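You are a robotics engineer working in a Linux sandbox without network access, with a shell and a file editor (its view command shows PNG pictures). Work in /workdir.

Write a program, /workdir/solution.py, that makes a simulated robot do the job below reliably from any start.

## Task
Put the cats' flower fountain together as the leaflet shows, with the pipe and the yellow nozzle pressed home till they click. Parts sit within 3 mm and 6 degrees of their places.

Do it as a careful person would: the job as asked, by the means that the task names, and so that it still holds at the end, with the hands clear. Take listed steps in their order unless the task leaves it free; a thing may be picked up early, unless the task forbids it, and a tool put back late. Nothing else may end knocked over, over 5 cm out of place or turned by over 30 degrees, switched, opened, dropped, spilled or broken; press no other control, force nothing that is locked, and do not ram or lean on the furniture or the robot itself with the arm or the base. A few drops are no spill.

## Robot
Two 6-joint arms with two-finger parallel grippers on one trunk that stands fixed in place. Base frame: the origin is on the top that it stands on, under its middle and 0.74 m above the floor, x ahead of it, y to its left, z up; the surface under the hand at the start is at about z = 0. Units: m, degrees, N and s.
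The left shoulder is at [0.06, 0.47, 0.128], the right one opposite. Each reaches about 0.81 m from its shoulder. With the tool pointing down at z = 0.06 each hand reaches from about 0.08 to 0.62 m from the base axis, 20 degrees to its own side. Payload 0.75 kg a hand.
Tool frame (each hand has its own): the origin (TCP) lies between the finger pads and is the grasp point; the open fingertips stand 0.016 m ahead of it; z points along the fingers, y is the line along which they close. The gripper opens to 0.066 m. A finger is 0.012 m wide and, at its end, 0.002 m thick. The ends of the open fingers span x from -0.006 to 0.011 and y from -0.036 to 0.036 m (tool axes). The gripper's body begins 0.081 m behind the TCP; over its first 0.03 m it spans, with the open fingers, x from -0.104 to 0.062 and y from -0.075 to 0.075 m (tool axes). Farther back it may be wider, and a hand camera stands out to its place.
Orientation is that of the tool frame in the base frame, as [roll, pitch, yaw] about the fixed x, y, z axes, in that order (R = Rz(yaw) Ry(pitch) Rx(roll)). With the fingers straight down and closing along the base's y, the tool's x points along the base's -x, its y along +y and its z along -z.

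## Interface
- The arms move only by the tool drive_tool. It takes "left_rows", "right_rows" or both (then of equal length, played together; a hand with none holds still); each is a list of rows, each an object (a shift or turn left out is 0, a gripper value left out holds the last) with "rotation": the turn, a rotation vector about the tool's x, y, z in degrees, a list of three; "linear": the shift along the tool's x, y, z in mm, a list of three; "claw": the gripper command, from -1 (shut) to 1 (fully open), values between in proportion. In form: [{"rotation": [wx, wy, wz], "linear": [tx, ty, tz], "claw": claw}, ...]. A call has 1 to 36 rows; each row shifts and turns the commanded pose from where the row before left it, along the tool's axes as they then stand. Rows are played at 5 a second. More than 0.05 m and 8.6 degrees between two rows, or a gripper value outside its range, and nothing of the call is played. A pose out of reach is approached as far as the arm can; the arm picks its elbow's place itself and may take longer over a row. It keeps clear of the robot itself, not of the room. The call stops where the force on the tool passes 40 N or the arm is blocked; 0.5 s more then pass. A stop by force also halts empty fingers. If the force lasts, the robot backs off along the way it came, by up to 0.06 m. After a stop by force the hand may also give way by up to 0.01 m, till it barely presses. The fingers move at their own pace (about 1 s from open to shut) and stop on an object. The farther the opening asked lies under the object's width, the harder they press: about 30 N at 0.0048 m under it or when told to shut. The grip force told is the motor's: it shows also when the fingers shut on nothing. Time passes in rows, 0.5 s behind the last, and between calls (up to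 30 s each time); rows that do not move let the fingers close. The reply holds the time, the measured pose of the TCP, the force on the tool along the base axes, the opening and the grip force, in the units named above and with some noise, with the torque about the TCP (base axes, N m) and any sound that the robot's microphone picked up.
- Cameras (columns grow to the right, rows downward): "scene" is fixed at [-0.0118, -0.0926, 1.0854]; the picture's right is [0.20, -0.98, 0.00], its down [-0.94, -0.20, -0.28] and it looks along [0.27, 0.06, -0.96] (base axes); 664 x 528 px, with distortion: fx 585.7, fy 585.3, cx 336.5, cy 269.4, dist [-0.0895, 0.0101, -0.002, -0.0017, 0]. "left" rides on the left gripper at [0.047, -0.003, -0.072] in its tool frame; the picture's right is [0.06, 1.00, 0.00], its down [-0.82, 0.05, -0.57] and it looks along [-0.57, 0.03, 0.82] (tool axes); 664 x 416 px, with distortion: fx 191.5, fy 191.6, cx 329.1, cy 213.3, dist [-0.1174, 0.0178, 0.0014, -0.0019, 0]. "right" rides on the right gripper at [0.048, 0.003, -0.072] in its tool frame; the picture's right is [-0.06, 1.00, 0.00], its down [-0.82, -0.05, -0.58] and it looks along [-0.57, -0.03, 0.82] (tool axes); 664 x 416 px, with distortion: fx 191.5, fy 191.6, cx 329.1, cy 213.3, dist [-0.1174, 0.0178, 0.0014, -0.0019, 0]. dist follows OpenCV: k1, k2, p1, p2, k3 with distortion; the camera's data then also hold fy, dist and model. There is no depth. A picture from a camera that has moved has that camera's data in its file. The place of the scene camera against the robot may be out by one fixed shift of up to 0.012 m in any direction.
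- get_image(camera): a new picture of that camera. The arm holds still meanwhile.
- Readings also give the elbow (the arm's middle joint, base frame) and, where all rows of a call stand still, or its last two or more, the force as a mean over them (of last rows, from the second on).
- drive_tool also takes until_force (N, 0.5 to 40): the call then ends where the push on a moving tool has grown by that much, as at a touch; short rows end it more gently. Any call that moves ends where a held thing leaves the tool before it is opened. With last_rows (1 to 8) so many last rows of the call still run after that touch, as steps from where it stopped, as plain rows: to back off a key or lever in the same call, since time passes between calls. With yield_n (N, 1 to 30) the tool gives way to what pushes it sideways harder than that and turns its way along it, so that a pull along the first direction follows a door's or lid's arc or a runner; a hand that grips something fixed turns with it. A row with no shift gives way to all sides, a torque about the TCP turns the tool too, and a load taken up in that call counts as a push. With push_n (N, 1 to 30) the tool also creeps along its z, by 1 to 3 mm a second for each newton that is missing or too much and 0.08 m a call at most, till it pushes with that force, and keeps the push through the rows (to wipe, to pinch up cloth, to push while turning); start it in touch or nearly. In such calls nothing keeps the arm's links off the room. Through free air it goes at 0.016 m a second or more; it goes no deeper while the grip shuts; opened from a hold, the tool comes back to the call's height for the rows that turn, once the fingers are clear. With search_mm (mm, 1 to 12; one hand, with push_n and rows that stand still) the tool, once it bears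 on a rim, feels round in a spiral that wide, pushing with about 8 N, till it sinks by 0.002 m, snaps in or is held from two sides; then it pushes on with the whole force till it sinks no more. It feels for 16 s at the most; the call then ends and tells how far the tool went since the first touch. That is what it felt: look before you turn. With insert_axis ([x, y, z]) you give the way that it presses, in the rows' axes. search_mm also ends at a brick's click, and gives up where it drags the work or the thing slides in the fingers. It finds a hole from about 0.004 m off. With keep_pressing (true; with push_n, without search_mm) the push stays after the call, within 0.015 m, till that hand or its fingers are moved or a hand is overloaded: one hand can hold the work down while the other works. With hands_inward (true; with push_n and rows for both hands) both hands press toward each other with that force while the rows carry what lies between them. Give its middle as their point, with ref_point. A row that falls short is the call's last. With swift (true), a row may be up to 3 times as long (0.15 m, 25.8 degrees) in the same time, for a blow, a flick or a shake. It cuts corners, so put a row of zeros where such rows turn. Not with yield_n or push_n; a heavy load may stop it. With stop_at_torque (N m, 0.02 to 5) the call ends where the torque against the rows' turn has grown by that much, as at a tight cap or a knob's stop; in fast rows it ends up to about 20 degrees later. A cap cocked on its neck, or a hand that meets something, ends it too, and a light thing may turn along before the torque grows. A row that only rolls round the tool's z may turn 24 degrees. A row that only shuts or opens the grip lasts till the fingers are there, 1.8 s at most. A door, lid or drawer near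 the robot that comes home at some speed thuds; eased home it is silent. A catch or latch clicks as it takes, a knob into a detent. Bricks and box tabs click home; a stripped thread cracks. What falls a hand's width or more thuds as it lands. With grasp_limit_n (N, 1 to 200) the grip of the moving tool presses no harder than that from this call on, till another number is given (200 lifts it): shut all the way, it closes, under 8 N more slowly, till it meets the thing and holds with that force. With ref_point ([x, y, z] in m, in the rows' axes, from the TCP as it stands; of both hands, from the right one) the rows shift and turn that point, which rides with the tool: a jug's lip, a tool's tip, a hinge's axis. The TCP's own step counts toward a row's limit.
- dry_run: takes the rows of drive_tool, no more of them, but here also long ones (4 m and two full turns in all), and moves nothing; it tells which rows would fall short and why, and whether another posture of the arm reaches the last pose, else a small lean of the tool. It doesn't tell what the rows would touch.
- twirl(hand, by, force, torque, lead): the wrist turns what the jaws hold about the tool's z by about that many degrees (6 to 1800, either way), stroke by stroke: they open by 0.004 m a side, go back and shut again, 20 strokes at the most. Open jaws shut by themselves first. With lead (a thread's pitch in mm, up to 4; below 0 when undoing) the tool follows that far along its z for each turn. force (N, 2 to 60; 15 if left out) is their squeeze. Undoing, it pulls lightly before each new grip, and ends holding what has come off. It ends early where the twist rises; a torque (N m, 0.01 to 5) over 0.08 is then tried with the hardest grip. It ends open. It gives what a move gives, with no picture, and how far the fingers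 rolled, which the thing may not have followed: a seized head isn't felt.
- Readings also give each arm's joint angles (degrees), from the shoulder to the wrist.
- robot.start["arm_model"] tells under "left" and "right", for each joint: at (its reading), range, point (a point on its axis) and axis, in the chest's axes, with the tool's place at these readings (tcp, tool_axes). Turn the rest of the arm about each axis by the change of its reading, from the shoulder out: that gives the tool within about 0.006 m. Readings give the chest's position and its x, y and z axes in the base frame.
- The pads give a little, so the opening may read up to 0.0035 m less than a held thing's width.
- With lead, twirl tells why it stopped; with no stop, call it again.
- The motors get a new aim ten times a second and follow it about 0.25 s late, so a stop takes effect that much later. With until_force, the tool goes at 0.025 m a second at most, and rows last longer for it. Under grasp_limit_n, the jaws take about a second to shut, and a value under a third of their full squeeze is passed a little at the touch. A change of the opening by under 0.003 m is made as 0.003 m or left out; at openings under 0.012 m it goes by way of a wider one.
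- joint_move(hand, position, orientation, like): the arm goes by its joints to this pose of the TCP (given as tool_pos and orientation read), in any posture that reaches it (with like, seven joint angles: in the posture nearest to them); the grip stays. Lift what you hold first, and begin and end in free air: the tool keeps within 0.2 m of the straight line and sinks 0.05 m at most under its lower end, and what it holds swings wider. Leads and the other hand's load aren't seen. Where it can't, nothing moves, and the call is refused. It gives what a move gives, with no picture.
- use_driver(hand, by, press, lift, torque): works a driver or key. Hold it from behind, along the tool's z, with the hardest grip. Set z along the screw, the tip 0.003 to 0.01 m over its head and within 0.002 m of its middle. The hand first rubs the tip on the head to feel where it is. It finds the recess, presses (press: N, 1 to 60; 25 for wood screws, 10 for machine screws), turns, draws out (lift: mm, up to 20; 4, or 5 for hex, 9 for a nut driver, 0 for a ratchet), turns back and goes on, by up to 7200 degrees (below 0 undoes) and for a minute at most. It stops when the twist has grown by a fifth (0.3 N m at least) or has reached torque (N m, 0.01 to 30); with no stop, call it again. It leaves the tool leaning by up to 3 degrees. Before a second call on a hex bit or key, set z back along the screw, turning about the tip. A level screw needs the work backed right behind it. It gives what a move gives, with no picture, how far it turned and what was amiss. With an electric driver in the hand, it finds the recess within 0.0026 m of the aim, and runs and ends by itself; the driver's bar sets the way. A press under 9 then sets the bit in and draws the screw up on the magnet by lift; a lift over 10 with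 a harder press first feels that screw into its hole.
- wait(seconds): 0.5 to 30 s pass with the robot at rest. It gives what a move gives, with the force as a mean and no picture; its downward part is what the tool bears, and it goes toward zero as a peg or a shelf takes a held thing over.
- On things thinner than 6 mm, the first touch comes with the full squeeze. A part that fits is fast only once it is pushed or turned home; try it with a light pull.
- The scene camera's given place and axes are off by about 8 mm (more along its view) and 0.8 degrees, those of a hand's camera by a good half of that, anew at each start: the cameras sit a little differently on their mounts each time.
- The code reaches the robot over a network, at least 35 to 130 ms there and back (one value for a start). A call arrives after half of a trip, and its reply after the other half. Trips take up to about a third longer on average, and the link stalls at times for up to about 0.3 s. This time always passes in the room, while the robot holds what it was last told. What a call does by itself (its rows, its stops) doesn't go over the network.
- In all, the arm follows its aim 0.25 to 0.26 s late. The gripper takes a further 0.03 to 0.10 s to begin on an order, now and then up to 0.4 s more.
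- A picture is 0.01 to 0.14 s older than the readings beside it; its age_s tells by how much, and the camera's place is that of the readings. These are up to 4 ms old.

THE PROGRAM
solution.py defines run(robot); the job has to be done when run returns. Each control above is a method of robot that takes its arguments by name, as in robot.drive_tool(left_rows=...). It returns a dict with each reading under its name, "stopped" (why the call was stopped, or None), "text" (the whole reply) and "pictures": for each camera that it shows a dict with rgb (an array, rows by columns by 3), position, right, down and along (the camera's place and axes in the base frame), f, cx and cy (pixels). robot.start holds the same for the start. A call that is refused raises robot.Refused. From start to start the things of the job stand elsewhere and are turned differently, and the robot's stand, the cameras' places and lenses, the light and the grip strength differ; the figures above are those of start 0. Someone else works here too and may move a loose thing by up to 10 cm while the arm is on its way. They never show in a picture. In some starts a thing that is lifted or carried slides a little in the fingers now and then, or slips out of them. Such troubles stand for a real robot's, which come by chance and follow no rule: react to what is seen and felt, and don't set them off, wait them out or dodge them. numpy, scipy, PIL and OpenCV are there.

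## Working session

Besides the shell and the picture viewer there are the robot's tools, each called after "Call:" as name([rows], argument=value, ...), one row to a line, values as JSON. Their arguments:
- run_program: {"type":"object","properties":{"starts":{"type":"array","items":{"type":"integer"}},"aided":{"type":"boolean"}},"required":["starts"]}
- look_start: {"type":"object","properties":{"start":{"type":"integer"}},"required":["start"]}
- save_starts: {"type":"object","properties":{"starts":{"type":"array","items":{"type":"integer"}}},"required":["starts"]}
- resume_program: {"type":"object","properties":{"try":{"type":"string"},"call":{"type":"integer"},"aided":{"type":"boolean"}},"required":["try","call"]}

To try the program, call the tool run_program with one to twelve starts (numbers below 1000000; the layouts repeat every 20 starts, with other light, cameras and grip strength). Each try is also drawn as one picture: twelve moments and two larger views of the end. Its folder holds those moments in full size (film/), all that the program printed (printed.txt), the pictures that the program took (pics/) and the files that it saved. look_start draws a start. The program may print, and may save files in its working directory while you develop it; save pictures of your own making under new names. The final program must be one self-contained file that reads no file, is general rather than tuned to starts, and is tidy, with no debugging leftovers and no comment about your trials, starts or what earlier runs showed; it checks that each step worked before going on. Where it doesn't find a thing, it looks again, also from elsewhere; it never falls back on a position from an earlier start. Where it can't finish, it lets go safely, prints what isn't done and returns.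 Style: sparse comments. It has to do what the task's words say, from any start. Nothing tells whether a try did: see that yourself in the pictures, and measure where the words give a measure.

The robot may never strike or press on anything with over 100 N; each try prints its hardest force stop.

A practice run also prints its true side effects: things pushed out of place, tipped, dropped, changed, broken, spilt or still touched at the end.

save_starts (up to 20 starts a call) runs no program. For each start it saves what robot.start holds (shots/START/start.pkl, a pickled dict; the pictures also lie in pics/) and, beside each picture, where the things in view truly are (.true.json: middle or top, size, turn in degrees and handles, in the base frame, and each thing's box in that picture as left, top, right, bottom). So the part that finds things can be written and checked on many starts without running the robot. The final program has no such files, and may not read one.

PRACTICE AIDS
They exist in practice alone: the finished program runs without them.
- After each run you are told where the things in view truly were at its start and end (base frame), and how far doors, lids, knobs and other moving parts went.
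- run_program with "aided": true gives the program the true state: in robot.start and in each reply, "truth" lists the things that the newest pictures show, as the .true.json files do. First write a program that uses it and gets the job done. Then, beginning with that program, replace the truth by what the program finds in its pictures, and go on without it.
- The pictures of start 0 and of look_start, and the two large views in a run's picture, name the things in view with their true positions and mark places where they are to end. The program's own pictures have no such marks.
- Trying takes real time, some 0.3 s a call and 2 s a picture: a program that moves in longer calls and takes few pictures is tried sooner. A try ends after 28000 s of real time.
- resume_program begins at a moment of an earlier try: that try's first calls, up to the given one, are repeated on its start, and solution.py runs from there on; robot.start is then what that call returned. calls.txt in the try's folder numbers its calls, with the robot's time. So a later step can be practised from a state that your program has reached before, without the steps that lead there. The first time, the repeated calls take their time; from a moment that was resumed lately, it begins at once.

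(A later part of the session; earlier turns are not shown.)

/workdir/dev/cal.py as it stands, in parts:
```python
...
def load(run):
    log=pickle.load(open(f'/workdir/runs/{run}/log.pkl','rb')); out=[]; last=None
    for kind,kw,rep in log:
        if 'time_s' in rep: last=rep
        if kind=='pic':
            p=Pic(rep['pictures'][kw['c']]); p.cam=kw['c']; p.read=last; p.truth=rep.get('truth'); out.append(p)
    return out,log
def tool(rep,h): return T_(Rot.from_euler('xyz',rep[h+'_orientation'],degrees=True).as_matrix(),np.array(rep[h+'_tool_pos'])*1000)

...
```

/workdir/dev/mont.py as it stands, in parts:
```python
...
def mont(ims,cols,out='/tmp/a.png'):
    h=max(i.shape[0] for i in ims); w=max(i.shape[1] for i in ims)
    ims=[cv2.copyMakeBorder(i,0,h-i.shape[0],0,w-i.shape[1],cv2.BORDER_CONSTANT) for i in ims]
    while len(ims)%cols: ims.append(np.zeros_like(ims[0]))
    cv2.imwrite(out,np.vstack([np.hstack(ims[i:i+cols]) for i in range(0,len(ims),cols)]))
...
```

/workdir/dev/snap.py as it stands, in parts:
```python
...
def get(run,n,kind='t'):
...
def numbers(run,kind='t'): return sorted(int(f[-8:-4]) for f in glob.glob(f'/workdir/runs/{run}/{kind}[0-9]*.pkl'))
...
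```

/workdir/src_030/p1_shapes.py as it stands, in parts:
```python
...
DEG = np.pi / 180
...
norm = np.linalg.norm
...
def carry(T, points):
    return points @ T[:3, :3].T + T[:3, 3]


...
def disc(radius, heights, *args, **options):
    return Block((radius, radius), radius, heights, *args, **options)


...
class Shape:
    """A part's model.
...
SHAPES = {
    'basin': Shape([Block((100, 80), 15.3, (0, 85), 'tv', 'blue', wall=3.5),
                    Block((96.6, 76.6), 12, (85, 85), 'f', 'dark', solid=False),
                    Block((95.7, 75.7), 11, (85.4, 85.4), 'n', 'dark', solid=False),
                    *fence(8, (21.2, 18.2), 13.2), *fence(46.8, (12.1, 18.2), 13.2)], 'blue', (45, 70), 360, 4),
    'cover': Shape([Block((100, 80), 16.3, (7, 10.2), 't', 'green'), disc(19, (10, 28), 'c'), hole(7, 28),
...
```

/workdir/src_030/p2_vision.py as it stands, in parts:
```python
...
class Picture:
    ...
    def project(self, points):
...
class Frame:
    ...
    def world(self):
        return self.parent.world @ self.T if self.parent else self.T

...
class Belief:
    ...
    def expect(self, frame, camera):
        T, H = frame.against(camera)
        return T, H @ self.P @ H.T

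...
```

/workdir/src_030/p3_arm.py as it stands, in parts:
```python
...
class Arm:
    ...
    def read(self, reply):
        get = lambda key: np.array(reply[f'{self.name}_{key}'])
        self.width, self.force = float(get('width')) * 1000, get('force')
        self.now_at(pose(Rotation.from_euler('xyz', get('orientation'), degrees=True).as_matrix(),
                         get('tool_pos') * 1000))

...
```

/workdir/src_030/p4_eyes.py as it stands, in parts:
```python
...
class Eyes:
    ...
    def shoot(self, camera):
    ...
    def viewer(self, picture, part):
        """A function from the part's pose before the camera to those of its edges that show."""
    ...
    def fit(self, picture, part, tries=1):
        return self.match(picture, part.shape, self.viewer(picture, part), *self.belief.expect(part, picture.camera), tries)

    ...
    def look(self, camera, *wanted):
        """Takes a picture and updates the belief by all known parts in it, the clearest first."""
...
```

```bash
cd /workdir; export OMP_NUM_THREADS=1; cat dev/lib.py | head -20; sed -n 262,275p src/p1_shapes.py; cat > dev/noz2.py <<'E'
# believed tilt of the nozzle (tool axes: pitch about closing axis, roll) before each look, and the truth's size
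from snap import *
import sys
for run in sorted(sum((glob.glob('/workdir/runs/'+g) for g in sys.argv[1:]),[])):
    L=pickle.load(open(run+'/log.pkl','rb'))
    sn=[n for n,(k,kw,r) in enumerate(L) if 'snap' in str(r.get('heard'))]
    if len(sn)<2: continue
    out=[]
    for n in numbers(os.path.basename(run),'s'):
        if n<sn[-1]-32: continue
        e,cam,w=get(run,n,'s'); p=e.parts[9]
        if p.state!='held': continue
        arm=[a for a in e.arms if a.load is p][0]
        if cam is not arm.camera: continue
        def vec():
            y=arm.tool.world[:3,1].copy(); y[2]=0; y/=norm(y); x=np.cross(y,Z)
            a=p.world[:3,2]; return '%4.1f,%4.1f'%(a@x/DEG,a@y/DEG)
        b=vec(); e.look(cam,*w); t=[t['tilt'] for t in e.truth if t['name']=='yellow nozzle']
        out.append('%s>%s T%s'%(b,vec(),t[0] if t else '?'))
    print(run[-3:],' | '.join(out))
E
cd dev; python3 noz2.py '030*' '025*'
```

```text
import glob,pickle,json,sys,time
for f in sorted(glob.glob('/workdir/src/p[1-9]*.py')): exec(compile(open(f).read(),f,'exec'))
from mont import *
np.set_printoptions(precision=2,suppress=True,linewidth=220,floatmode='fixed',sign=' ')
NAMES={'fountain basin':'basin','fountain pump':'pump','intake sponge':'sponge','filter holder':'holder','carbon filter':'filter','fountain cover':'cover','fountain flower':'flower','riser pipe':'pipe','yellow nozzle':'nozzle','flower fountain tray':'tray'}
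def truth_list(things): return [(NAMES[t['name']],shift(t['centre'][0]*1000,t['centre'][1]*1000,t['foot_top_z'][0]*1000)@turn(Z,t['yaw'])) for t in things if t['name'] in NAMES]
def truth_of(i):
    tr={}
    for c in ('scene','left','right'):
        for t in json.load(open(f'/workdir/shots/{i}/pics/000_{c}.true.json'))['things']: tr[t['name'],tuple(t['centre'])]=t
    return truth_list(tr.values())
def miss(part,tl):
    c=[T for n,T in tl if n==part.name]
    if not c: return None
    W=part.world; T=min(c,key=lambda T:norm(T[:3,3]-W[:3,3]))
    return np.r_[W[:3,3]-T[:3,3],wrap(yaw_of(W)-yaw_of(T),part.shape.period) if part.shape.period else 0]
def overlay(pic,fits,scale=2,box=None):
    im=cv2.resize(pic.rgb[...,::-1].clip(0,255).astype(np.uint8),None,fx=scale,fy=scale,interpolation=cv2.INTER_CUBIC)
    for f in fits:
        if f is None or not f.count: continue
    'sponge': Shape([Block((11, 17), 0, (0, 30), 'tbcv', 'orange')], 'orange', (20, 10), 180, falls=(X, Y)),
    'squeezed sponge': Shape([Block((11, 13), 0, (0, 30), 'tbc', 'orange')], 'orange', (20, 10), 180, 2,
                             keep=lambda edges: abs(edges[:, 4]) > 0.5, falls=[X]),
    'flower': Shape([*[disc(9.5, (13, 17), 't', 'white', at=turn(Z, a)[:2, 0] * 18.6) for a in range(0, 360, 60)],
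                     disc(10, (0, 18)), disc(17, (13, 16)), hole(6.4, 18)], 'white', (17, 22), 60,
                    keep=lambda edges: abs(np.hypot(edges[:, 0], edges[:, 1]) - 13) > 5.5, falls=[(0, 0.62, 0.79)]),
    'nozzle': Shape([disc(10.8, (0, 14), 'tbv', 'yellow'), disc(6, (14, 18)), disc(6.5, (0, 0), 'u', 'dark', solid=False)],
                    'yellow', (10, 7), 0, 2, falls=(Y, -Z, (0, 0.87, -0.5))),
    'pipe': Shape([disc(5.8, (0, 11), 'bv', 'dark'), disc(6.1, (11, 97), 'tv', 'grey'), hole(3.7, 98)],
                  'grey', (65, 5), 0, falls=[Y]),
    'cup': Shape([disc(11, (0, 20))], None, (0, 0), 0),
    'tray': Shape([Block((145, 145), 0, (0, 17), 'b', 'dark', wall=5),
                   *[Block((half, half), 0, (z, z), edges, key, solid=False)
                     for half, z, edges, key in ((141, 18, 'f', 'dark'), (141, 5, 'f', 'light'), (145, 18, 'n', 'light'))]],
173 -0.4, 0.2>-1.3, 0.3 T1 | -0.2,-0.4>-0.5,-0.2 T1 |  0.2, 0.1> 0.1, 0.2 T2 |  0.3, 0.1> 0.0, 0.1 T2 |  0.5,-0.2>-0.7, 0.3 T1
174 -0.0, 0.3>-0.4, 0.2 T0 |  0.4,-0.5> 0.2,-0.4 T2 |  0.5,-0.2> 0.2,-0.3 T2 |  0.1, 0.1>-0.1, 0.0 T2 |  0.3, 0.0>-1.6, 0.3 T1
175  0.0, 0.6> 0.1, 0.7 T1 | -0.3, 0.2>-0.4, 0.3 T0 |  0.0,-0.1> 0.0,-0.1 T0 |  0.2,-0.3> 0.1,-0.2 T0 |  0.1,-0.2> 0.1,-0.2 T0
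176  0.2, 0.2>-1.0, 0.2 T0 |  0.0,-0.3>-0.5,-0.2 T1 | -0.2, 0.0>-0.5, 0.2 T2 |  0.3, 0.0>-0.1, 0.2 T2 |  0.2, 0.0>-0.9, 0.2 T3
177 -0.1, 0.1>-0.8,-0.1 T0 | -0.3,-0.2>-0.8,-0.2 T1 |  0.2,-0.3> 0.0,-0.3 T1 |  0.4, 0.1> 0.1,-0.0 T2 |  0.2, 0.0>-1.4, 0.2 T1
178 -0.1,-0.1>-1.6, 0.0 T0 |  0.4,-0.5> 0.3,-0.4 T2 |  0.0,-0.2> 0.0,-0.1 T2 |  0.2, 0.0> 0.1, 0.1 T2 |  0.6,-0.1> 0.6,-0.0 T2
179  0.4, 0.2>-0.1, 0.3 T1 |  0.1,-0.4>-0.3,-0.4 T1 | -0.0, 0.1>-0.4, 0.2 T1 |  0.0, 0.0>-0.2, 0.1 T2 |  0.3, 0.1>-0.2, 0.7 T2
180  0.1,-0.1>-1.5,-0.2 T0 | -0.1, 0.2>-0.1, 0.3 T2 |  0.1,-0.3> 0.0,-0.3 T2 |  0.5, 0.0> 0.0, 0.2 T2 |  0.1,-0.1>-1.1, 0.6 T2
181 -0.0,-0.3>-0.3,-0.3 T0 |  0.1,-0.6>-0.1,-0.6 T1 |  0.0, 0.2>-0.2, 0.2 T1 |  0.0, 0.2>-0.3, 0.2 T1 |  0.5,-0.0> 0.5,-0.0 T2
182 -0.2,-0.1>-1.7,-0.2 T0 |  0.3,-0.4>-1.2,-0.4 T2 | -0.1,-0.1>-1.1,-0.1 T3 | -0.0,-0.1>-0.7,-0.0 T4 |  0.1, 0.0> 0.2,-0.3 T5
183  0.2, 0.0>-1.2, 0.2 T0 |  0.7,-0.4>-0.4,-0.4 T2 | -0.2,-0.2>-0.5,-0.1 T2 |  0.2, 0.0>-0.3, 0.1 T3 |  0.5, 0.0>-0.2, 0.3 T4
172  0.0,-0.3>-0.8,-0.3 T0 |  0.3,-0.5>-0.3,-0.5 T1 | -0.1, 0.3>-0.7, 0.1 T1 |  0.3, 0.2> 0.0, 0.1 T2 |  0.4,-0.1> 0.2, 0.0 T3
184 -0.1, 0.2>-1.4, 0.4 T0 |  0.1,-0.7>-0.4,-0.3 T1 |  0.7,-0.2> 0.6, 0.0 T2 | -0.1, 0.1>-0.4, 0.3 T2 |  0.2, 0.1>-0.8, 0.7 T2
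185  0.2, 0.0>-1.3, 0.1 T0 |  0.4,-0.0>-0.3,-0.1 T2 | -0.0,-0.2>-0.5,-0.2 T3 |  0.2,-0.1>-0.3,-0.1 T3 |  0.1, 0.0>-0.0, 0.4 T4
186 -0.0, 0.2>-0.1, 0.1 T0 |  0.5,-0.4> 0.3,-0.5 T1 |  0.3, 0.0>-0.0, 0.2 T1 | -0.1, 0.0>-0.2, 0.0 T1 |  0.4, 0.1> 0.4, 0.2 T3
187 -0.7, 0.2>-0.7, 0.3 T1 |  0.7,-0.2> 0.6,-0.0 T1 |  0.1,-0.2>-0.0, 0.0 T1 | -0.1, 0.1>-0.1, 0.3 T1 |  0.2, 0.1> 0.3, 0.2 T1
188  0.2, 0.2>-1.1, 0.2 T0 |  0.4,-0.3>-0.1,-0.4 T2 |  0.2, 0.1>-0.1, 0.0 T2 | -0.0, 0.0>-0.4,-0.0 T2 |  0.7,-0.0>-0.8, 0.6 T3
189 -0.0, 0.1>-1.9, 0.1 T0 |  0.4,-0.3>-0.4,-0.3 T2 |  0.5, 0.1>-0.3, 0.0 T3 | -0.6,-0.1>-1.2,-0.1 T3 |  0.8, 0.1>-0.3, 0.1 T5
190  0.1, 0.2>-0.3, 0.1 T0 |  0.3,-0.2>-0.5,-0.2 T1 |  0.0,-0.2>-0.6,-0.1 T1 |  0.1, 0.0>-0.4,-0.0 T2 |  0.6,-0.3> 0.4,-0.2 T3
191 -0.0,-0.1>-0.1,-0.1 T0 |  0.3,-0.0> 0.3, 0.0 T1 | -0.0,-0.1>-0.1,-0.1 T1 | -0.2,-0.1>-0.2, 0.0 T1 |  0.7, 0.1> 0.6, 0.2 T0
192 -0.4, 0.0>-0.6, 0.0 T0 | -0.1,-0.8>-0.9,-0.8 T1 | -0.0, 0.3>-0.7, 0.3 T1 |  0.1, 0.1>-0.2, 0.0 T2 |  0.0, 0.0>-0.4, 0.3 T5
193 -0.1,-0.0> 0.1, 0.0 T0 |  0.3,-0.1> 0.3,-0.2 T0 |  0.3,-0.3> 0.5,-0.3 T0 |  0.1, 0.2> 0.2, 0.2 T0 |  0.7,-0.1> 0.7,-0.1 T1
194  0.1,-0.2>-1.2,-0.0 T0 |  0.5,-0.3> 0.5,-0.1 T2 |  0.6, 0.2> 0.2, 0.3 T2 |  0.3,-0.0> 0.1, 0.1 T1 |  0.6, 0.2>-1.1, 0.6 T1
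```

```bash
cd /workdir; export OMP_NUM_THREADS=1; cat dev/crop.py; sed -n 120,262p src/p1_shapes.py
```

```text
# crop.py run:n:part[:halfmm] ...   raw crops around a part
from snap import *
ims=[]
for spec in sys.argv[1:]:
    run,n,name,*h=spec.split(':'); run=[os.path.basename(r) for r in glob.glob('/workdir/runs/'+run.replace('_','_start'))][0]
    e,cam,_=get(run,int(n),'t' if numbers(run,'t') else 's'); p=e.shoot(cam); part=[q for q in e.parts if q.name==name][0]
    T=e.belief.expect(part,cam)[0]; uv=p.project(carry(T,part.shape.hull)); c=(uv.min(0)+uv.max(0))/2; S=400; s=S/2/max((uv.max(0)-uv.min(0)).max()/2*(float(h[0]) if h else 1.3)+6,18)
    M=np.array([[s,0,S/2-s*c[0]],[0,s,S/2-s*c[1]]]); im=cv2.warpAffine(np.ascontiguousarray(e.robot.rep['pictures'][cam.name]['rgb'][...,::-1]),M,(S,S),flags=cv2.INTER_CUBIC)
    cv2.putText(im,spec,(4,14),0,.5,(0,0,255),1); ims.append(im)
mont(ims,4)
KEYS = list(COLOURS) + ['dark', 'light', 'any']


class Block:
    """An upright prism with rounded corners, hollow if it has a wall.

    Its edges, by letter: t top outline against what lies behind, c crease of the top, b bottom
    outline, v sides, o whole top outline, f and n its far and near half, u whole underside. The key
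    tells what lies inside them. Seen at a slope under `gloss`, a side only mirrors its surroundings.
    """

    def __init__(self, half, radius, heights, edges='', key='any', at=(0, 0), wall=0, solid=True, trust=1, gloss=0):
        self.half, self.radius, self.heights, self.trust = np.array(half, float), radius, heights, trust
        self.kinds, self.key, self.at, self.wall, self.solid, self.gloss = edges, key, np.array(at, float), wall, solid, gloss
        angles = np.arange(24) * 15 * DEG
        sides = np.column_stack([np.cos(angles), np.sin(angles), np.zeros(24)])
        self.normals = np.vstack([sides, Z, -Z])
        reach = sides[:, :2] @ self.at + abs(sides[:, :2]) @ (self.half - radius) + radius
        self.offsets = np.concatenate([reach, [heights[1], -heights[0]]])

    def outline(self, pitch):
        """Points round the block and their outward normals, anticlockwise."""
        points, normals = [], []
        core = self.half - self.radius
        corners = [core * s for s in ((1, 1), (-1, 1), (-1, -1), (1, -1))]
        for k, corner in enumerate(corners):
            count = max(3, round(self.radius * np.pi / 2 / pitch)) if self.radius else 0
            for angle in (k + (np.arange(count) + 0.5) / max(count, 1)) * np.pi / 2:
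                normals.append([np.cos(angle), np.sin(angle), 0])
                points.append(corner + self.radius * np.array(normals[-1][:2]))
            side = corners[(k + 1) % 4] - corner
            count = round(norm(side) / pitch)
            for t in 0.04 + 0.92 * (np.arange(count) + 0.5) / max(count, 1):
                normals.append([(0, 1, 0), (-1, 0, 0), (0, -1, 0), (1, 0, 0)][k])
                points.append(corner + t * side + self.radius * np.array(normals[-1][:2]))
        return np.column_stack([np.array(points) + self.at, np.zeros(len(points))]), np.array(normals, float)

    def edges(self, pitch):
        """Rows of point, tangent, two directions from which it shows, key and trust."""
        low, high = self.heights
        key, plain = KEYS.index(self.key), KEYS.index('any')
        rows, graze = [], self.gloss * Z
        for p, n in zip(*self.outline(pitch)):
            t, top, foot = skew(Z) @ n, p + high * Z, p + low * Z
            cases = {'t': [(top, t, Z, -n, key), (top, -t, n, -Z, key)], 'c': [(top, t, Z, n, plain)],
                     'b': [(foot, t, n - graze, Z, key), (foot, -t, -Z, -n, key)], 'o': [(top, t, Z, Z, key)],
                     'f': [(top, t, Z, -n, key)], 'n': [(top, t, Z, n, key)], 'u': [(foot, -t, -Z, -Z, key)], 'v': []}
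            rows += [case for kind in self.kinds for case in cases[kind]]
        if 'v' in self.kinds:
            step = 20 if self.radius else 90
            count = max(3, round((high - low) / pitch))
            for angle in np.arange(step / 2, 360, step):
                a, n, b = (turn(Z, angle + k * step / 2)[:3, 0] for k in (-1, 0, 1))
                p = np.append(self.at + np.sign(n[:2].round(6)) * (self.half - self.radius), 0) + self.radius * n
                for z in low + (high - low) * (np.arange(count) + 0.5) / count:
                    rows += [(p + z * Z, Z, a - graze, -b, key), (p + z * Z, -Z, b - graze, -a, key)]
        return np.array([np.hstack([*row, self.trust]) for row in rows]).reshape(-1, 14)

    def hides(self, points, eye, margin):
        toward = (eye - points) @ self.normals.T
        toward[abs(toward) < 1e-9] = 1e-9
        room = self.offsets + margin - points @ self.normals.T

        def span(room):
            t = room / toward
            return np.where(toward < 0, t, 0).max(1).clip(0), np.where(toward > 0, t, 1).min(1)

        enter, leave = span(room)
        if not self.wall:
            return enter < leave
        first, last = span(room + np.concatenate([np.full(24, -2 * margin - self.wall), [1e3, 0]]))
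        return (enter < leave) & ((first > enter + 1e-6) | (last < leave - 1e-6))

    def distance(self, points):
        d = abs(points[:, :2] - self.at) - (self.half - self.radius)
        flat = norm(d.clip(0), axis=1) + d.max(1).clip(None, 0) - self.radius
        if self.wall:
            flat = np.maximum(flat, -flat - self.wall)
        tall = np.maximum(points[:, 2] - self.heights[1], self.heights[0] - points[:, 2])
        return np.hypot(flat.clip(0), tall.clip(0)) + np.maximum(flat, tall).clip(None, 0)


def disc(radius, heights, *args, **options):
    return Block((radius, radius), radius, heights, *args, **options)


def hole(radius, height, at=(0, 0)):
    return disc(radius, (height, height), 'o', 'dark', at=at, solid=False)


def fence(x, half, height):
    return [Block(half, 0, (height, height), 'f', 'dark', at=(x, 0), solid=False, trust=0.5),
            Block(np.add(half, 2.2), 0, (0, height), 'n', 'light', at=(x, 0), wall=2.2, trust=0.3)]


class Shape:
    """A part's model.

    `anchor` gives the height and size of a patch of its colour, `period` the turn that leaves it
    alike, and `falls` the directions in it that may point up after a fall.
    """

    def __init__(self, blocks, colour, anchor, period, pitch=2.5, keep=None, falls=()):
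        self.colour, self.anchor, self.period = colour, anchor, period
        self.solids = [block for block in blocks if block.solid]
        edges = np.vstack([block.edges(pitch) for block in blocks])
        self.edges = edges if keep is None else edges[keep(edges)]
        self.hull = np.vstack([block.outline(10)[0] + z * Z for block in self.solids for z in block.heights])
        self.middle = self.hull[:, 2].max() / 2 * Z
        self.size = norm(self.hull - self.middle, axis=1).max()
        self.rests = [ONE] + [self.resting(np.array(up) / norm(up)) for up in falls]

    def resting(self, up):
        axis = np.cross(up, Z) if up[:2].any() else X
        T = turn(axis / norm(axis), np.arccos(up[2]) / DEG) @ shift(*-self.middle)
        return shift(z=-self.lowest(T)) @ T

    def lowest(self, T):
        return carry(T, self.hull)[:, 2].min()

    def hides(self, points, eye, margin):
        return np.any([block.hides(points, eye, margin) for block in self.solids], axis=0)

    def distance(self, points):
        return np.min([block.distance(points) for block in self.solids], axis=0)


SHAPES = {
    'basin': Shape([Block((100, 80), 15.3, (0, 85), 'tv', 'blue', wall=3.5),
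                    Block((96.6, 76.6), 12, (85, 85), 'f', 'dark', solid=False),
                    Block((95.7, 75.7), 11, (85.4, 85.4), 'n', 'dark', solid=False),
                    *fence(8, (21.2, 18.2), 13.2), *fence(46.8, (12.1, 18.2), 13.2)], 'blue', (45, 70), 360, 4),
    'cover': Shape([Block((100, 80), 16.3, (7, 10.2), 't', 'green'), disc(19, (10, 28), 'c'), hole(7, 28),
                    Block((95, 75), 12, (0, 7)),
                    *[Block((1.9, 11), 0, (10.2, 10.2), 'o', 'dark', at=at, solid=False)
                      for at in itertools.product((-78.2, 78.2), (-36.1, 0, 36.1))]], 'green', (10, 70), 180, 4),
    'holder': Shape([Block((93.5, 73.5), 13, (0, 3.9), 'tb', 'grey'), disc(13.6, (4, 27), 'c'), hole(7, 27),
                     *fence(-56.5, (29.2, 61.2), 9), *fence(56.5, (29.2, 61.2), 9)], 'grey', (4, 65), 180, 5),
    'filter': Shape([Block((28, 60), 0, (0, 8.5), 'tb', 'white'),
                     Block((6.5, 13.5), 0, (8.5, 23.5), 'tbcv', 'teal')], 'teal', (20, 7), 180, 3),
    'pump': Shape([Block((20, 17), 0, (0, 30), 'tbcv', 'slate', gloss=0.22), disc(10, (30, 41), 'o', 'light', at=(-8, 0)),
                   hole(6.5, 41, (-8, 0))], 'slate', (22, 14), 360, falls=(X, -X, Y, -Y, -Z)),
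    'sponge': Shape([Block((11, 17), 0, (0, 30), 'tbcv', 'orange')], 'orange', (20, 10), 180, falls=(X, Y)),
```

```bash
cd /workdir; cat src/p2_vision.py
```

```text
# ---------------------------------------------------------------- pictures

# Brightness and two colour differences; those count double, since shadows hardly change them.
TONES = np.array([(0.58, 0.58, 0.58), (1.4, 0, -1.4), (0.8, -1.6, 0.8)], np.float32).T


def sample(image, uv, mode=cv2.INTER_LINEAR):
    uv = uv.astype(np.float32)
    return cv2.remap(image, uv[..., 0], uv[..., 1], mode, borderMode=cv2.BORDER_REPLICATE)


def likeness(rgb, key):
    """How much each colour is the key's, so that it falls across an edge from inside to outside."""
    log = np.log(rgb.clip(0) + 10)
    green = log[..., 1]
    if KEYS[key] in ('dark', 'light'):
        return green * (-1.6 if KEYS[key] == 'dark' else 1.6)
    mean, stray = COLOURS[KEYS[key]]
    parts = (log[..., 0] - green, log[..., 2] - green, green)
    return np.exp(-0.5 * sum(((part - m) / s) ** 2 for part, m, s in zip(parts, mean, stray)))


def faces(edges, poses):
    """For each pose of a shape before a camera: which of its edges are turned so that they show."""
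    eye = -(poses[:, None, :3, 3] @ poses[:, :3, :3])[:, 0]
    return np.all([eye @ edges[:, k:k + 3].T > (edges[:, k:k + 3] * edges[:, :3]).sum(1) for k in (6, 9)], 0)


class Picture:
    def __init__(self, shot):
        self.rgb = cv2.GaussianBlur(shot['rgb'].astype(np.float32), (0, 0), 0.6)
        self.focal, self.centre = np.array([shot['f'], shot['fy']]), np.array([shot['cx'], shot['cy']])
        self.lens = np.array(shot['dist'], float)
        axes = np.column_stack([shot['right'], shot['down'], shot['along']])
        self.pose = pose(Rotation.from_matrix(axes).as_matrix(), np.array(shot['position']) * 1000)
        self.clear = np.zeros(self.rgb.shape[:2], np.uint8)
        self.clear[3:-3, 3:-3] = 1
        self.cache = {}

    def sure(self, part, merit=0.52):
        return part in self.seen and self.seen[part].merit > merit

    def project(self, points):
        depth = np.maximum(points[..., 2], 1)
        x, y = (points[..., 0] / depth).clip(-2.6, 2.6), (points[..., 1] / depth).clip(-2.6, 2.6)
        k1, k2, p1, p2, k3 = self.lens.tolist()
        r = x * x + y * y
        gain = 1 + r * (k1 + r * (k2 + r * k3))
        u = x * gain + 2 * p1 * x * y + p2 * (r + 2 * x * x)
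        v = y * gain + 2 * p2 * x * y + p1 * (r + 2 * y * y)
        return np.stack([u, v], -1) * self.focal + self.centre

    def rays(self, uv):
        flat = cv2.undistortPointsIter(((uv - self.centre) / self.focal)[:, None], np.eye(3), self.lens,
                                       None, None, (cv2.TERM_CRITERIA_COUNT, 40, 0))
        return np.column_stack([flat[:, 0], np.ones(len(uv))])

    def mask_fingers(self, tool, width):
        rows, columns = self.clear.shape
        for side in (1, -1):
            end, inner, outer = finger_lines(width, side)
            uv = self.project(carry(tool, np.array([outer.mean(0), end[0], end[1], inner[1]])))
            border = columns if uv[0, 0] > uv[1, 0] else 0
            corners = np.vstack([uv, [uv[3, 0], rows], [border, rows], [border, uv[0, 1] - 4]]).astype(np.int32)
            cv2.fillPoly(self.clear, [corners], 0)
            cv2.polylines(self.clear, [corners], True, 0, 7)

    def shows(self, points):
        uv = self.project(points).round().astype(int).clip(0, np.array(self.clear.shape[::-1]) - 1)
        return (self.clear[uv[..., 1], uv[..., 0]] > 0) & (points[..., 2] > 15)

    def trace(self, points, tangents):
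        """Edge points in the picture, and their outward normals there."""
        uv = self.project(points)
        along = self.project(points + 0.2 * tangents) - uv
        return uv, along[..., ::-1] * (-1, 1) / np.sqrt((along ** 2).sum(-1, keepdims=True) + 1e-12)

    def likeness(self, key):
        if key not in self.cache:
            self.cache[key] = likeness(self.rgb, key)
        return self.cache[key]

    def slope(self, key, blur):
        if (key, blur) not in self.cache:
            soft = cv2.GaussianBlur(self.likeness(key), (0, 0), blur)
            scale = -2.5 * np.hypot(blur, 1) / 8
            self.cache[key, blur] = cv2.merge([cv2.Sobel(soft, -1, k, 1 - k, scale=scale) for k in (1, 0)])
        return self.cache[key, blur]

    def grain(self, blur):
        """The direction of the edges round each pixel, as a doubled angle."""
        if ('grain', blur) not in self.cache:
            u, v = (cv2.Sobel(self.rgb @ TONES, -1, k, 1 - k, scale=1 / 8) for k in (1, 0))
            uu, vv, uv = (u * u).sum(2), (v * v).sum(2), (u * v).sum(2)
            field = cv2.merge([uu - vv, 2 * uv]) / (uu + vv + 16 ** 2)[..., None]
            self.cache['grain', blur] = cv2.GaussianBlur(field, (0, 0), blur) * np.float32(np.hypot(blur, 2) / 2)
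        return self.cache['grain', blur]

    def scores(self, edges, poses, blur):
        """For each pose of a shape before the camera: how well its edges meet the picture's."""
        R, t = poses[:, :3, :3].astype(np.float32), poses[:, None, :3, 3].astype(np.float32)
        edges = edges.astype(np.float32)
        points, tangents = edges[:, 0:3] @ R.transpose(0, 2, 1) + t, edges[:, 3:6] @ R.transpose(0, 2, 1)
        facing = faces(edges, poses)
        uv, normals = self.trace(points, tangents)
        u, v, grain = normals[..., 0], normals[..., 1], sample(self.grain(blur), uv)
        score = 0.25 * (grain[..., 0] * (u * u - v * v) + grain[..., 1] * 2 * u * v).clip(-0.4, 1)
        for key in set(edges[:, 12].astype(int)) - {KEYS.index('any')}:
            some = edges[:, 12] == key
            score[:, some] += (sample(self.slope(key, blur), uv[:, some]) * normals[:, some]).sum(-1).clip(-0.1, 0.35)
        return (score * (facing & self.shows(points))).sum(1) / (facing.sum(1) + 3)

    def find_edges(self, uv, normals, keys, reach):
        """For each normal: where the picture's edge lies on it, how much that counts, and if one could show."""
        steps = np.arange(-reach - 2, reach + 2.1, 0.5)
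        line = uv[:, None] + steps[None, :, None] * normals[:, None]
        aside = (normals[:, ::-1] * (1, -1))[:, None]
        left, middle, right = (sample(self.rgb, line + k * aside, cv2.INTER_CUBIC) for k in (-1, 0, 1))
        rgb, steps = (left + middle + right) / 3, steps[4:-4]
        slope = norm((rgb[:, 5:-3] - rgb[:, 3:-5]) @ TONES, axis=2) + 1e-6
        square = (2 - 1.5 * norm((right - left)[:, 4:-4] @ TONES, axis=2) / slope).clip(0, 1)
        brightest = rgb[:, 4:-4].max(2)
        strong = (slope / (4 + 0.03 * brightest) - 0.5).clip(0, 1)
        suits = np.ones_like(slope)
        for key in set(keys.astype(int)) - {KEYS.index('any')}:
            like = likeness(rgb[keys == key], key)
            least = 0 if KEYS[key] in ('dark', 'light') else 0.4
            suits[keys == key] = (least + (like[:, 1:-7] - like[:, 7:-1]) / 0.25).clip(least / 2, 1)
        weight = np.zeros_like(slope)
        weight[:, 1:-1] = (slope[:, 1:-1] >= slope[:, 2:]) & (slope[:, 1:-1] > slope[:, :-2])
        weight *= square * strong * suits
        i, j = np.arange(len(uv)), (weight * slope ** 0.3 * np.exp(-(steps / reach) ** 2)).argmax(1).clip(1, len(steps) - 2)
        a, b, c = slope[i, j - 1], slope[i, j], slope[i, j + 1]
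        offset = steps[j] + 0.25 * (a - c) / np.minimum(a - 2 * b + c, -1e-6)
        blind = (rgb[:, 4:-4].min((1, 2)) > 225) | (brightest.max(1) < 45)
        return offset.clip(-reach, reach), weight[i, j], ~blind


class Fit:
    """A shape's pose before a camera, refined from `start` by its edges under a Gaussian prior."""

    def __init__(self, picture, visible, start, expected, covariance):
        self.pose, self.quality, self.count, self.merit, self.surprise = start, 0, 0, 0, 0
        prior = np.linalg.inv(covariance)
        for reach in (4, 3, 2, 2):
            edges = visible(self.pose)
            if len(edges) < 12:
                return
            uv, normals = picture.trace(carry(self.pose, edges[:, :3]), edges[:, 3:6] @ self.pose[:3, :3].T)
            offset, weight, lit = picture.find_edges(uv, normals, edges[:, 12], reach)
            found = uv + offset[:, None] * normals
            # Points closer together than a few pixels don't err independently.
            share = min(1.0, 2 * np.pi * np.sqrt(uv.var(0).sum()) / (2.5 * len(uv)))
            for _ in range(2):
                points = carry(self.pose, edges[:, :3])
                here = picture.project(points)
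                miss = ((found - here) * normals).sum(1)
                pull = np.column_stack([((picture.project(points + 0.01 * axis) - here) * normals).sum(1) * 100
                                        for axis in self.pose[:3, :3].T])
                J = np.column_stack([pull, np.cross(edges[:, :3], pull)])
                w = share * (weight * edges[:, 13]) ** 2 / (1 + (miss / (0.2 * reach)) ** 2) / 0.4 ** 2
                # Blur moves all edges of one kind outward or inward a little.
                kinds = edges[:, 12:13] == np.unique(edges[:, 12])
                blurred = (kinds.T * w) / (kinds.T @ w + 1 / 0.25 ** 2)[:, None]
                weighted = (J - kinds @ (blurred @ J)).T * w
                self.information, force = weighted @ J, weighted @ miss
                error = as_twist(inv(expected) @ self.pose)
                change = np.linalg.solve(self.information + prior, force - prior @ error)
                self.pose = self.pose @ as_pose(change)
                self.force = force - self.information @ change
        near = abs(miss) < 0.65 + 0.25 * picture.focal[0] / norm(points, axis=1)
        self.edges, self.met = edges, near * (weight / 0.7).clip(0, 1)
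        counts = edges[:, 13] * np.maximum(lit, self.met)
        self.quality, self.count = self.met @ edges[:, 13] / (counts.sum() + 1), counts.sum()
        self.merit, self.surprise = self.quality * self.count / (self.count + 10), np.sqrt(error @ prior @ error)


# ---------------------------------------------------------------- estimation

class Frame:
    """A pose against a parent frame, with six places in the filter for its error."""

    def __init__(self, belief, parent, T, sigma):
        self.belief, self.parent, self.T = belief, parent, T
        self.slot = belief.add(self, sigma)

    def locate(self):
        """The pose in the world, and the twist that each error of the filter gives it."""
        W, J = self.parent.locate() if self.parent else (ONE, np.zeros((6, len(self.belief.P))))
        W = W @ self.T
        J[:, self.slot] += adjoint(W)
        return W, J

    @property
    def world(self):
        return self.parent.world @ self.T if self.parent else self.T

    def against(self, other):
        (W, J), (V, K) = self.locate(), other.locate() if other else (ONE, 0)
        return inv(V) @ W, adjoint(inv(W)) @ (J - K)

    def correct(self, change):
        self.T = self.T @ as_pose(change)

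    def loosen(self, sigma, axes=None):
        root = np.diag(sigma) if axes is None else adjoint(axes) * sigma
        self.belief.P[self.slot, self.slot] += root @ root.T

    def reset(self, parent, T, sigma):
        self.parent, self.T = parent, T
        self.belief.P[self.slot], self.belief.P[:, self.slot] = 0, 0
        self.loosen(sigma)

    def move(self, T):
        A = np.eye(len(self.belief.P))
        A[self.slot, self.slot] = adjoint(inv(T))
        self.T, self.belief.P = self.T @ T, A @ self.belief.P @ A.T

    def attach(self, parent):
        T, H = self.against(parent)
        A = np.eye(len(self.belief.P))
        A[self.slot] = H
        self.parent, self.T, self.belief.P = parent, T, A @ self.belief.P @ A.T


class Belief:
    def __init__(self):
        self.P, self.frames = np.zeros((0, 0)), []

    def add(self, frame, sigma):
        count = len(self.P)
        self.P = np.pad(self.P, (0, len(sigma)))
        self.P[count:, count:] = np.diag(np.square(sigma))
        self.frames.append(frame)
        return slice(count, len(self.P))

    def expect(self, frame, camera):
        T, H = frame.against(camera)
        return T, H @ self.P @ H.T

    def fuse(self, frame, camera, measured, information, force, floor):
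        done = np.zeros(len(self.P))
        for _ in range(3):
            T, H = frame.against(camera)
            gain = self.P @ H.T @ np.linalg.inv(information @ (H @ self.P @ H.T + floor) + np.eye(6))
            change = gain @ (force - information @ (as_twist(inv(measured) @ T) - H @ done)) - done
            done += change
            for each in self.frames:
                each.correct(change[each.slot])
        self.P = self.P - gain @ information @ H @ self.P
        self.P = (self.P + self.P.T) / 2

    def constrain(self, frame, other, T, information):
        self.fuse(frame, other, T, information, np.zeros(6), np.zeros((6, 6)))


class Part(Frame):
    # How far a part may have gone unnoticed, by its state; if held, in the tool's axes.
    PLAY = {'loose': spread(6, 0.5, 0.3, 5), 'put': spread(3, 4, 4, 4), 'seated': spread(0.7, 0.3, 0.7, 1),
            'held': np.array([3, 0.7, 3, 2 * DEG, 5 * DEG, 3 * DEG])}

    def __init__(self, belief, name):
        super().__init__(belief, None, ONE, np.zeros(6))
        self.name, self.shape, self.known, self.state = name, SHAPES[name], False, 'loose'
        self.origin, self.grasp, self.dropped, self.shunned = None, None, False, []

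    @property
    def root(self):
        return self.parent.root if isinstance(self.parent, Part) else self

    @property
    def there(self):
        return self.known and self.root.known

    @property
    def middle(self):
        return carry(self.world, self.shape.middle)

    def unsettle(self):
        axes = inv(self.T) @ shift(z=8) if self.state == 'held' else inv(self.world) @ shift(*self.middle)
        self.loosen(self.PLAY[self.state], axes)

    def flatten(self):
        """Takes the part to lie flat on one of its faces, if it nearly does."""
        up = self.world[2, :3]
        face = max((rest[2, :3] for rest in self.shape.rests), key=lambda face: face @ up)
        if norm(face - up) * self.shape.size < 5:
            information = np.pad((np.eye(3) - np.outer(up, up)) / (0.3 * DEG) ** 2, (3, 0))
            self.belief.constrain(self, None, self.world @ pose(spin(np.cross(face, up)), 0), information)
```

```bash
cd /workdir/dev; export OMP_NUM_THREADS=1; cat > noz3.py <<'E'
from snap import *
ims=[]
for spec in sys.argv[1:]:
    run,n=spec.split(':'); run=run.replace('_','_start')
    e,cam,w=get(run,int(n),'s'); part=e.parts[9]; p=e.shoot(cam)
    T=e.belief.expect(part,cam)[0]; uv=p.project(carry(T,part.shape.hull)); c=(uv.min(0)+uv.max(0))/2; S=480; s=S/2/((uv.max(0)-uv.min(0)).max()/2*1.25)
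    M=np.array([[s,0,S/2-s*c[0]],[0,s,S/2-s*c[1]]]); im=cv2.warpAffine(np.ascontiguousarray(e.robot.rep['pictures'][cam.name]['rgb'][...,::-1]),M,(S,S),flags=cv2.INTER_CUBIC)
    ed=e.viewer(p,part)(T)
    f=e.fit(p,part)
    for TT,col in((T,(255,0,0)),(f.pose,(0,0,255))):
        for u in p.project(carry(TT,ed[:,:3])): cv2.circle(im,tuple((u*s+M[:,2]).round().astype(int)),2,col,-1)
    cv2.putText(im,spec,(4,14),0,.5,(0,0,255),1); ims.append(im)
mont(ims,3)
E
for r in 030_start189 025_start182 030_start185; do grep -n "noz:" ../runs/$r/trace.txt | tail -9 | head -4 | cut -c1-14; done
```

```text
662:#476 LEFT 
663:#477 LEFT 
666:#480 LEFT 
673:#485 LEFT 
625:#468 LEFT 
626:#469 LEFT 
629:#472 LEFT 
636:#477 LEFT 
548:#407 LEFT 
549:#408 LEFT 
552:#411 LEFT 
559:#416 LEFT 
```

```bash
cd /workdir/dev; export OMP_NUM_THREADS=1; python3 noz3.py 030_189:477 025_182:469 030_185:408 030_189:480 025_182:472 030_185:411
```

```text
(no output)
```

View /tmp/a.png

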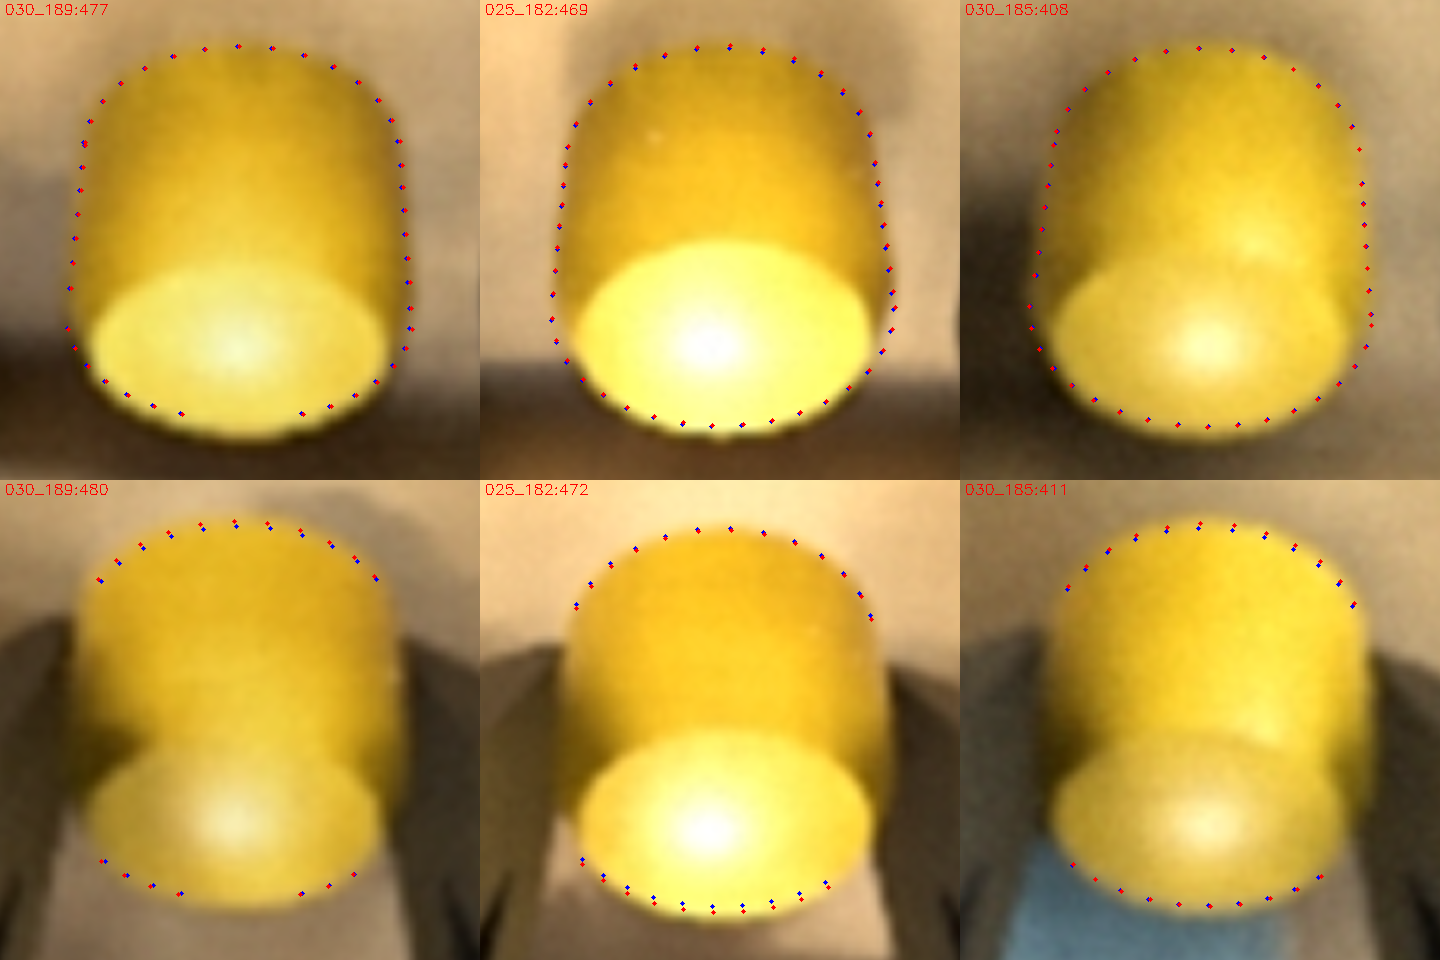

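```bash
cd /workdir; export OMP_NUM_THREADS=1; python3 - <<'E'
p='src/p1_shapes.py'; s=open(p).read()
s=s.replace('''    tells what lies inside them. Seen at a slope under `gloss`, a side only mirrors its surroundings.
    """

    def __init__(self, half, radius, heights, edges='', key='any', at=(0, 0), wall=0, solid=True, trust=1, gloss=0):
        self.half, self.radius, self.heights, self.trust = np.array(half, float), radius, heights, trust
''','''    tells what lies inside them. Seen at a slope under `gloss`, a side only mirrors its surroundings.
    `facing` tells how far upward the surface faces below and above the top edge, as on a dome.
    """

    def __init__(self, half, radius, heights, edges='', key='any', at=(0, 0), wall=0, solid=True, trust=1, gloss=0,
                 facing=(0, 90)):
        self.half, self.radius, self.heights, self.trust = np.array(half, float), radius, heights, trust
        self.facing = np.array(facing) * DEG
''')
s=s.replace('''            cases = {'t': [(top, t, Z, -n, key), (top, -t, n, -Z, key)], 'c': [(top, t, Z, n, plain)],
''','''            below, above = (np.cos(angle) * n + np.sin(angle) * Z for angle in self.facing)
            cases = {'t': [(top, t, above, -below, key), (top, -t, below, -above, key)], 'c': [(top, t, Z, n, plain)],
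''')
s=s.replace('''    'nozzle': Shape([disc(10.8, (0, 14), 'tbv', 'yellow'), disc(6, (14, 18)), disc(6.5, (0, 0), 'u', 'dark', solid=False)],
''','''    'nozzle': Shape([disc(10.8, (0, 14), 'tbv', 'yellow', facing=(0, 42)), disc(9, (14, 15.9), 't', 'yellow', facing=(42, 65)),
                     disc(5.5, (14, 17.5), 't', 'yellow', facing=(65, 90)), disc(6.5, (0, 0), 'u', 'dark', solid=False)],
''')
open(p,'w').write(s)
E
cd dev; cat > noz4.py <<'E'
# first in-hand look: pitch change by the fit, for several dome models
from snap import *
import sys
cases=[]
for run in sorted(sum((glob.glob('/workdir/runs/'+g) for g in ['030*','025*','024*']),[])):
    try: L=pickle.load(open(run+'/log.pkl','rb'))
    except Exception: continue
    sn=[n for n,(k,kw,r) in enumerate(L) if 'snap' in str(r.get('heard'))]
    if len(sn)<2: continue
    ns=[n for n in numbers(os.path.basename(run),'s') if n>sn[-1]-42]
    for i,n in enumerate(ns):
        try: e,cam,w=get(run,n,'s')
        except Exception as ex: break
        if e.parts[9].state=='held':
            if i>3: cases.append((e.parts[9].grasp.lean,run,ns[i-4:i+1]))
            break
cases.sort()
def model(r0,h0,f0,r1,h1,f1,r2,h2):
    return Shape([disc(r0,(0,h0),'tbv','yellow',facing=(0,f0)),disc(r1,(h0,h1),'t','yellow',facing=(f0,f1)),disc(r2,(h0,h2),'t','yellow',facing=(f1,90))],'yellow',(10,7),0,2)
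old=Shape([disc(10.8,(0,14),'tbv','yellow'),disc(6,(14,18))],'yellow',(10,7),0,2)
M=[old]+[model(*eval(a)) for a in sys.argv[1:]]
rows=[]
for lean,run,ns in cases:
    row=[];q=[]
    for m in M:
        SHAPES['nozzle']=m
        e,cam,w=get(run,ns[-1],'s'); p=e.parts[9]; arm=cam.arm
        y=arm.tool.world[:3,1].copy(); y[2]=0; y/=norm(y); x=np.cross(y,Z)
        b=p.world[:3,2]@x; pic=e.look(cam,*w); row.append((p.world[:3,2]@x-b)/DEG); q.append(pic.seen[p].quality if p in pic.seen else 0)
    for m in M:
        SHAPES['nozzle']=m
        e,cam,w=get(run,ns[-2],'s'); p=e.parts[9]; pic=e.look(cam,*w); q.append(pic.seen[p].quality if p in pic.seen else 0)
    rows.append([lean]+row+q); print(run[-12:],np.array(rows[-1]))
R=np.array(rows)
for l in np.unique(R[:,0]): print('lean',R[R[:,0]==l].mean(0))
print('rms',np.sqrt((R**2).mean(0)))
E
python3 noz4.py 10.8,14,42,9,15.9,65,5.5,17.5 10.8,14,38,9,16.2,65,5.5,17.8 | tail -45
```

```text
024_start166 [ 0.00 -0.28 -0.28  0.38  0.90  0.90  0.90  0.91  0.91  0.91]
030_start186 [ 0.00 -0.08 -0.09 -0.09  0.95  0.95  0.95  0.86  0.86  0.83]
030_start187 [ 0.00  0.02  0.01  0.02  0.90  0.90  0.90  0.91  0.91  0.91]
024_start170 [10.00 -0.54  0.20  0.03  0.91  0.91  0.94  0.85  0.85  0.85]
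025_start179 [10.00 -0.51 -0.14 -0.10  0.95  0.95  0.95  0.94  0.94  0.93]
025_start181 [10.00 -0.26  0.40  0.25  0.95  0.95  0.95  0.86  0.85  0.84]
030_start172 [10.00 -0.80  0.09  0.23  0.96  0.96  0.95  0.81  0.85  0.87]
030_start190 [10.00 -0.42  0.29  0.13  0.93  0.94  0.95  0.94  0.96  0.96]
030_start192 [10.00 -0.22  0.13  0.26  0.91  0.91  0.90  0.83  0.83  0.85]
024_start163 [20.00 -1.06 -0.16  0.06  0.96  0.96  0.96  0.85  0.87  0.87]
024_start169 [20.00 -0.93 -0.58 -0.04  0.96  0.96  0.95  0.83  0.91  0.91]
025_start176 [20.00 -1.15 -0.43 -0.09  0.95  0.95  0.95  0.78  0.88  0.89]
025_start182 [20.00 -1.48 -0.41 -0.24  0.96  0.96  0.96  0.79  0.86  0.89]
025_start183 [20.00 -1.40 -0.35 -0.11  0.95  0.95  0.96  0.83  0.87  0.87]
030_start185 [20.00 -1.49 -0.77 -0.30  0.96  0.95  0.95  0.80  0.86  0.86]
030_start188 [20.00 -1.27 -0.00  0.21  0.95  0.95  0.96  0.79  0.91  0.91]
030_start189 [20.00 -1.91 -0.75 -0.39  0.96  0.95  0.96  0.77  0.88  0.88]
025_start173 [30.00 -0.87  0.28  0.48  0.93  0.95  0.95  0.66  0.80  0.81]
025_start177 [30.00 -0.71  0.05  0.66  0.85  0.96  0.95  0.64  0.74  0.75]
025_start180 [30.00 -1.53 -0.32  0.42  0.94  0.96  0.96  0.81  0.84  0.89]
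030_start193 [ 30.00   0.20   0.23   0.80   0.00   0.95   0.96   0.66   0.79   0.83]
024_start164 [38.00 -0.46  0.00  0.57  0.92  0.95  0.93  0.69  0.85  0.87]
024_start171 [38.00  0.06 -0.68 -0.34  0.00  0.95  0.95  0.59  0.78  0.80]
025_start174 [38.00 -0.37  0.85  2.06  0.86  0.96  0.96  0.71  0.87  0.88]
025_start175 [38.00  0.03 -0.49  0.01  0.00  0.84  0.88  0.69  0.83  0.85]
025_start178 [38.00 -1.51 -0.78 -0.25  0.89  0.96  0.96  0.73  0.89  0.95]
030_start184 [38.00 -1.26  0.19  0.50  0.94  0.96  0.96  0.72  0.87  0.87]
030_start194 [38.00 -1.23  0.02  0.67  0.86  0.96  0.96  0.78  0.90  0.95]
030_start191 [45.00 -0.09 -0.72 -0.31  0.00  0.78  0.74  0.55  0.74  0.77]
lean [ 0.00 -0.12 -0.12  0.10  0.92  0.92  0.92  0.89  0.89  0.89]
lean [10.00 -0.46  0.16  0.13  0.94  0.94  0.94  0.87  0.88  0.88]
lean [20.00 -1.34 -0.43 -0.11  0.96  0.96  0.96  0.80  0.88  0.89]
lean [30.00 -0.73  0.06  0.59  0.68  0.96  0.95  0.69  0.79  0.82]
lean [38.00 -0.68 -0.13  0.46  0.64  0.94  0.94  0.70  0.85  0.88]
lean [45.00 -0.09 -0.72 -0.31  0.00  0.78  0.74  0.55  0.74  0.77]
rms [ 25.95   0.95   0.42   0.52   0.86   0.94   0.94   0.78   0.86   0.87]
```

```bash
cd /workdir/dev; export OMP_NUM_THREADS=1; python3 noz4.py 10.8,14,40,9.3,15.8,65,5.5,17.5 10.8,14,38,9.5,15.7,62,6,17.4 | tail -7
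```

```text
lean [ 0.00 -0.12 -0.12  0.04  0.92  0.92  0.92  0.89  0.89  0.88]
lean [10.00 -0.46  0.11  0.03  0.94  0.94  0.94  0.87  0.88  0.89]
lean [20.00 -1.34 -0.37 -0.46  0.96  0.96  0.96  0.80  0.89  0.88]
lean [30.00 -0.73  0.20  0.25  0.68  0.95  0.95  0.69  0.81  0.81]
lean [38.00 -0.68 -0.04  0.19  0.64  0.94  0.94  0.70  0.86  0.87]
lean [45.00 -0.09 -0.74 -0.75  0.00  0.76  0.72  0.55  0.71  0.75]
rms [ 25.95   0.95   0.40   0.49   0.86   0.94   0.94   0.78   0.86   0.87]
```

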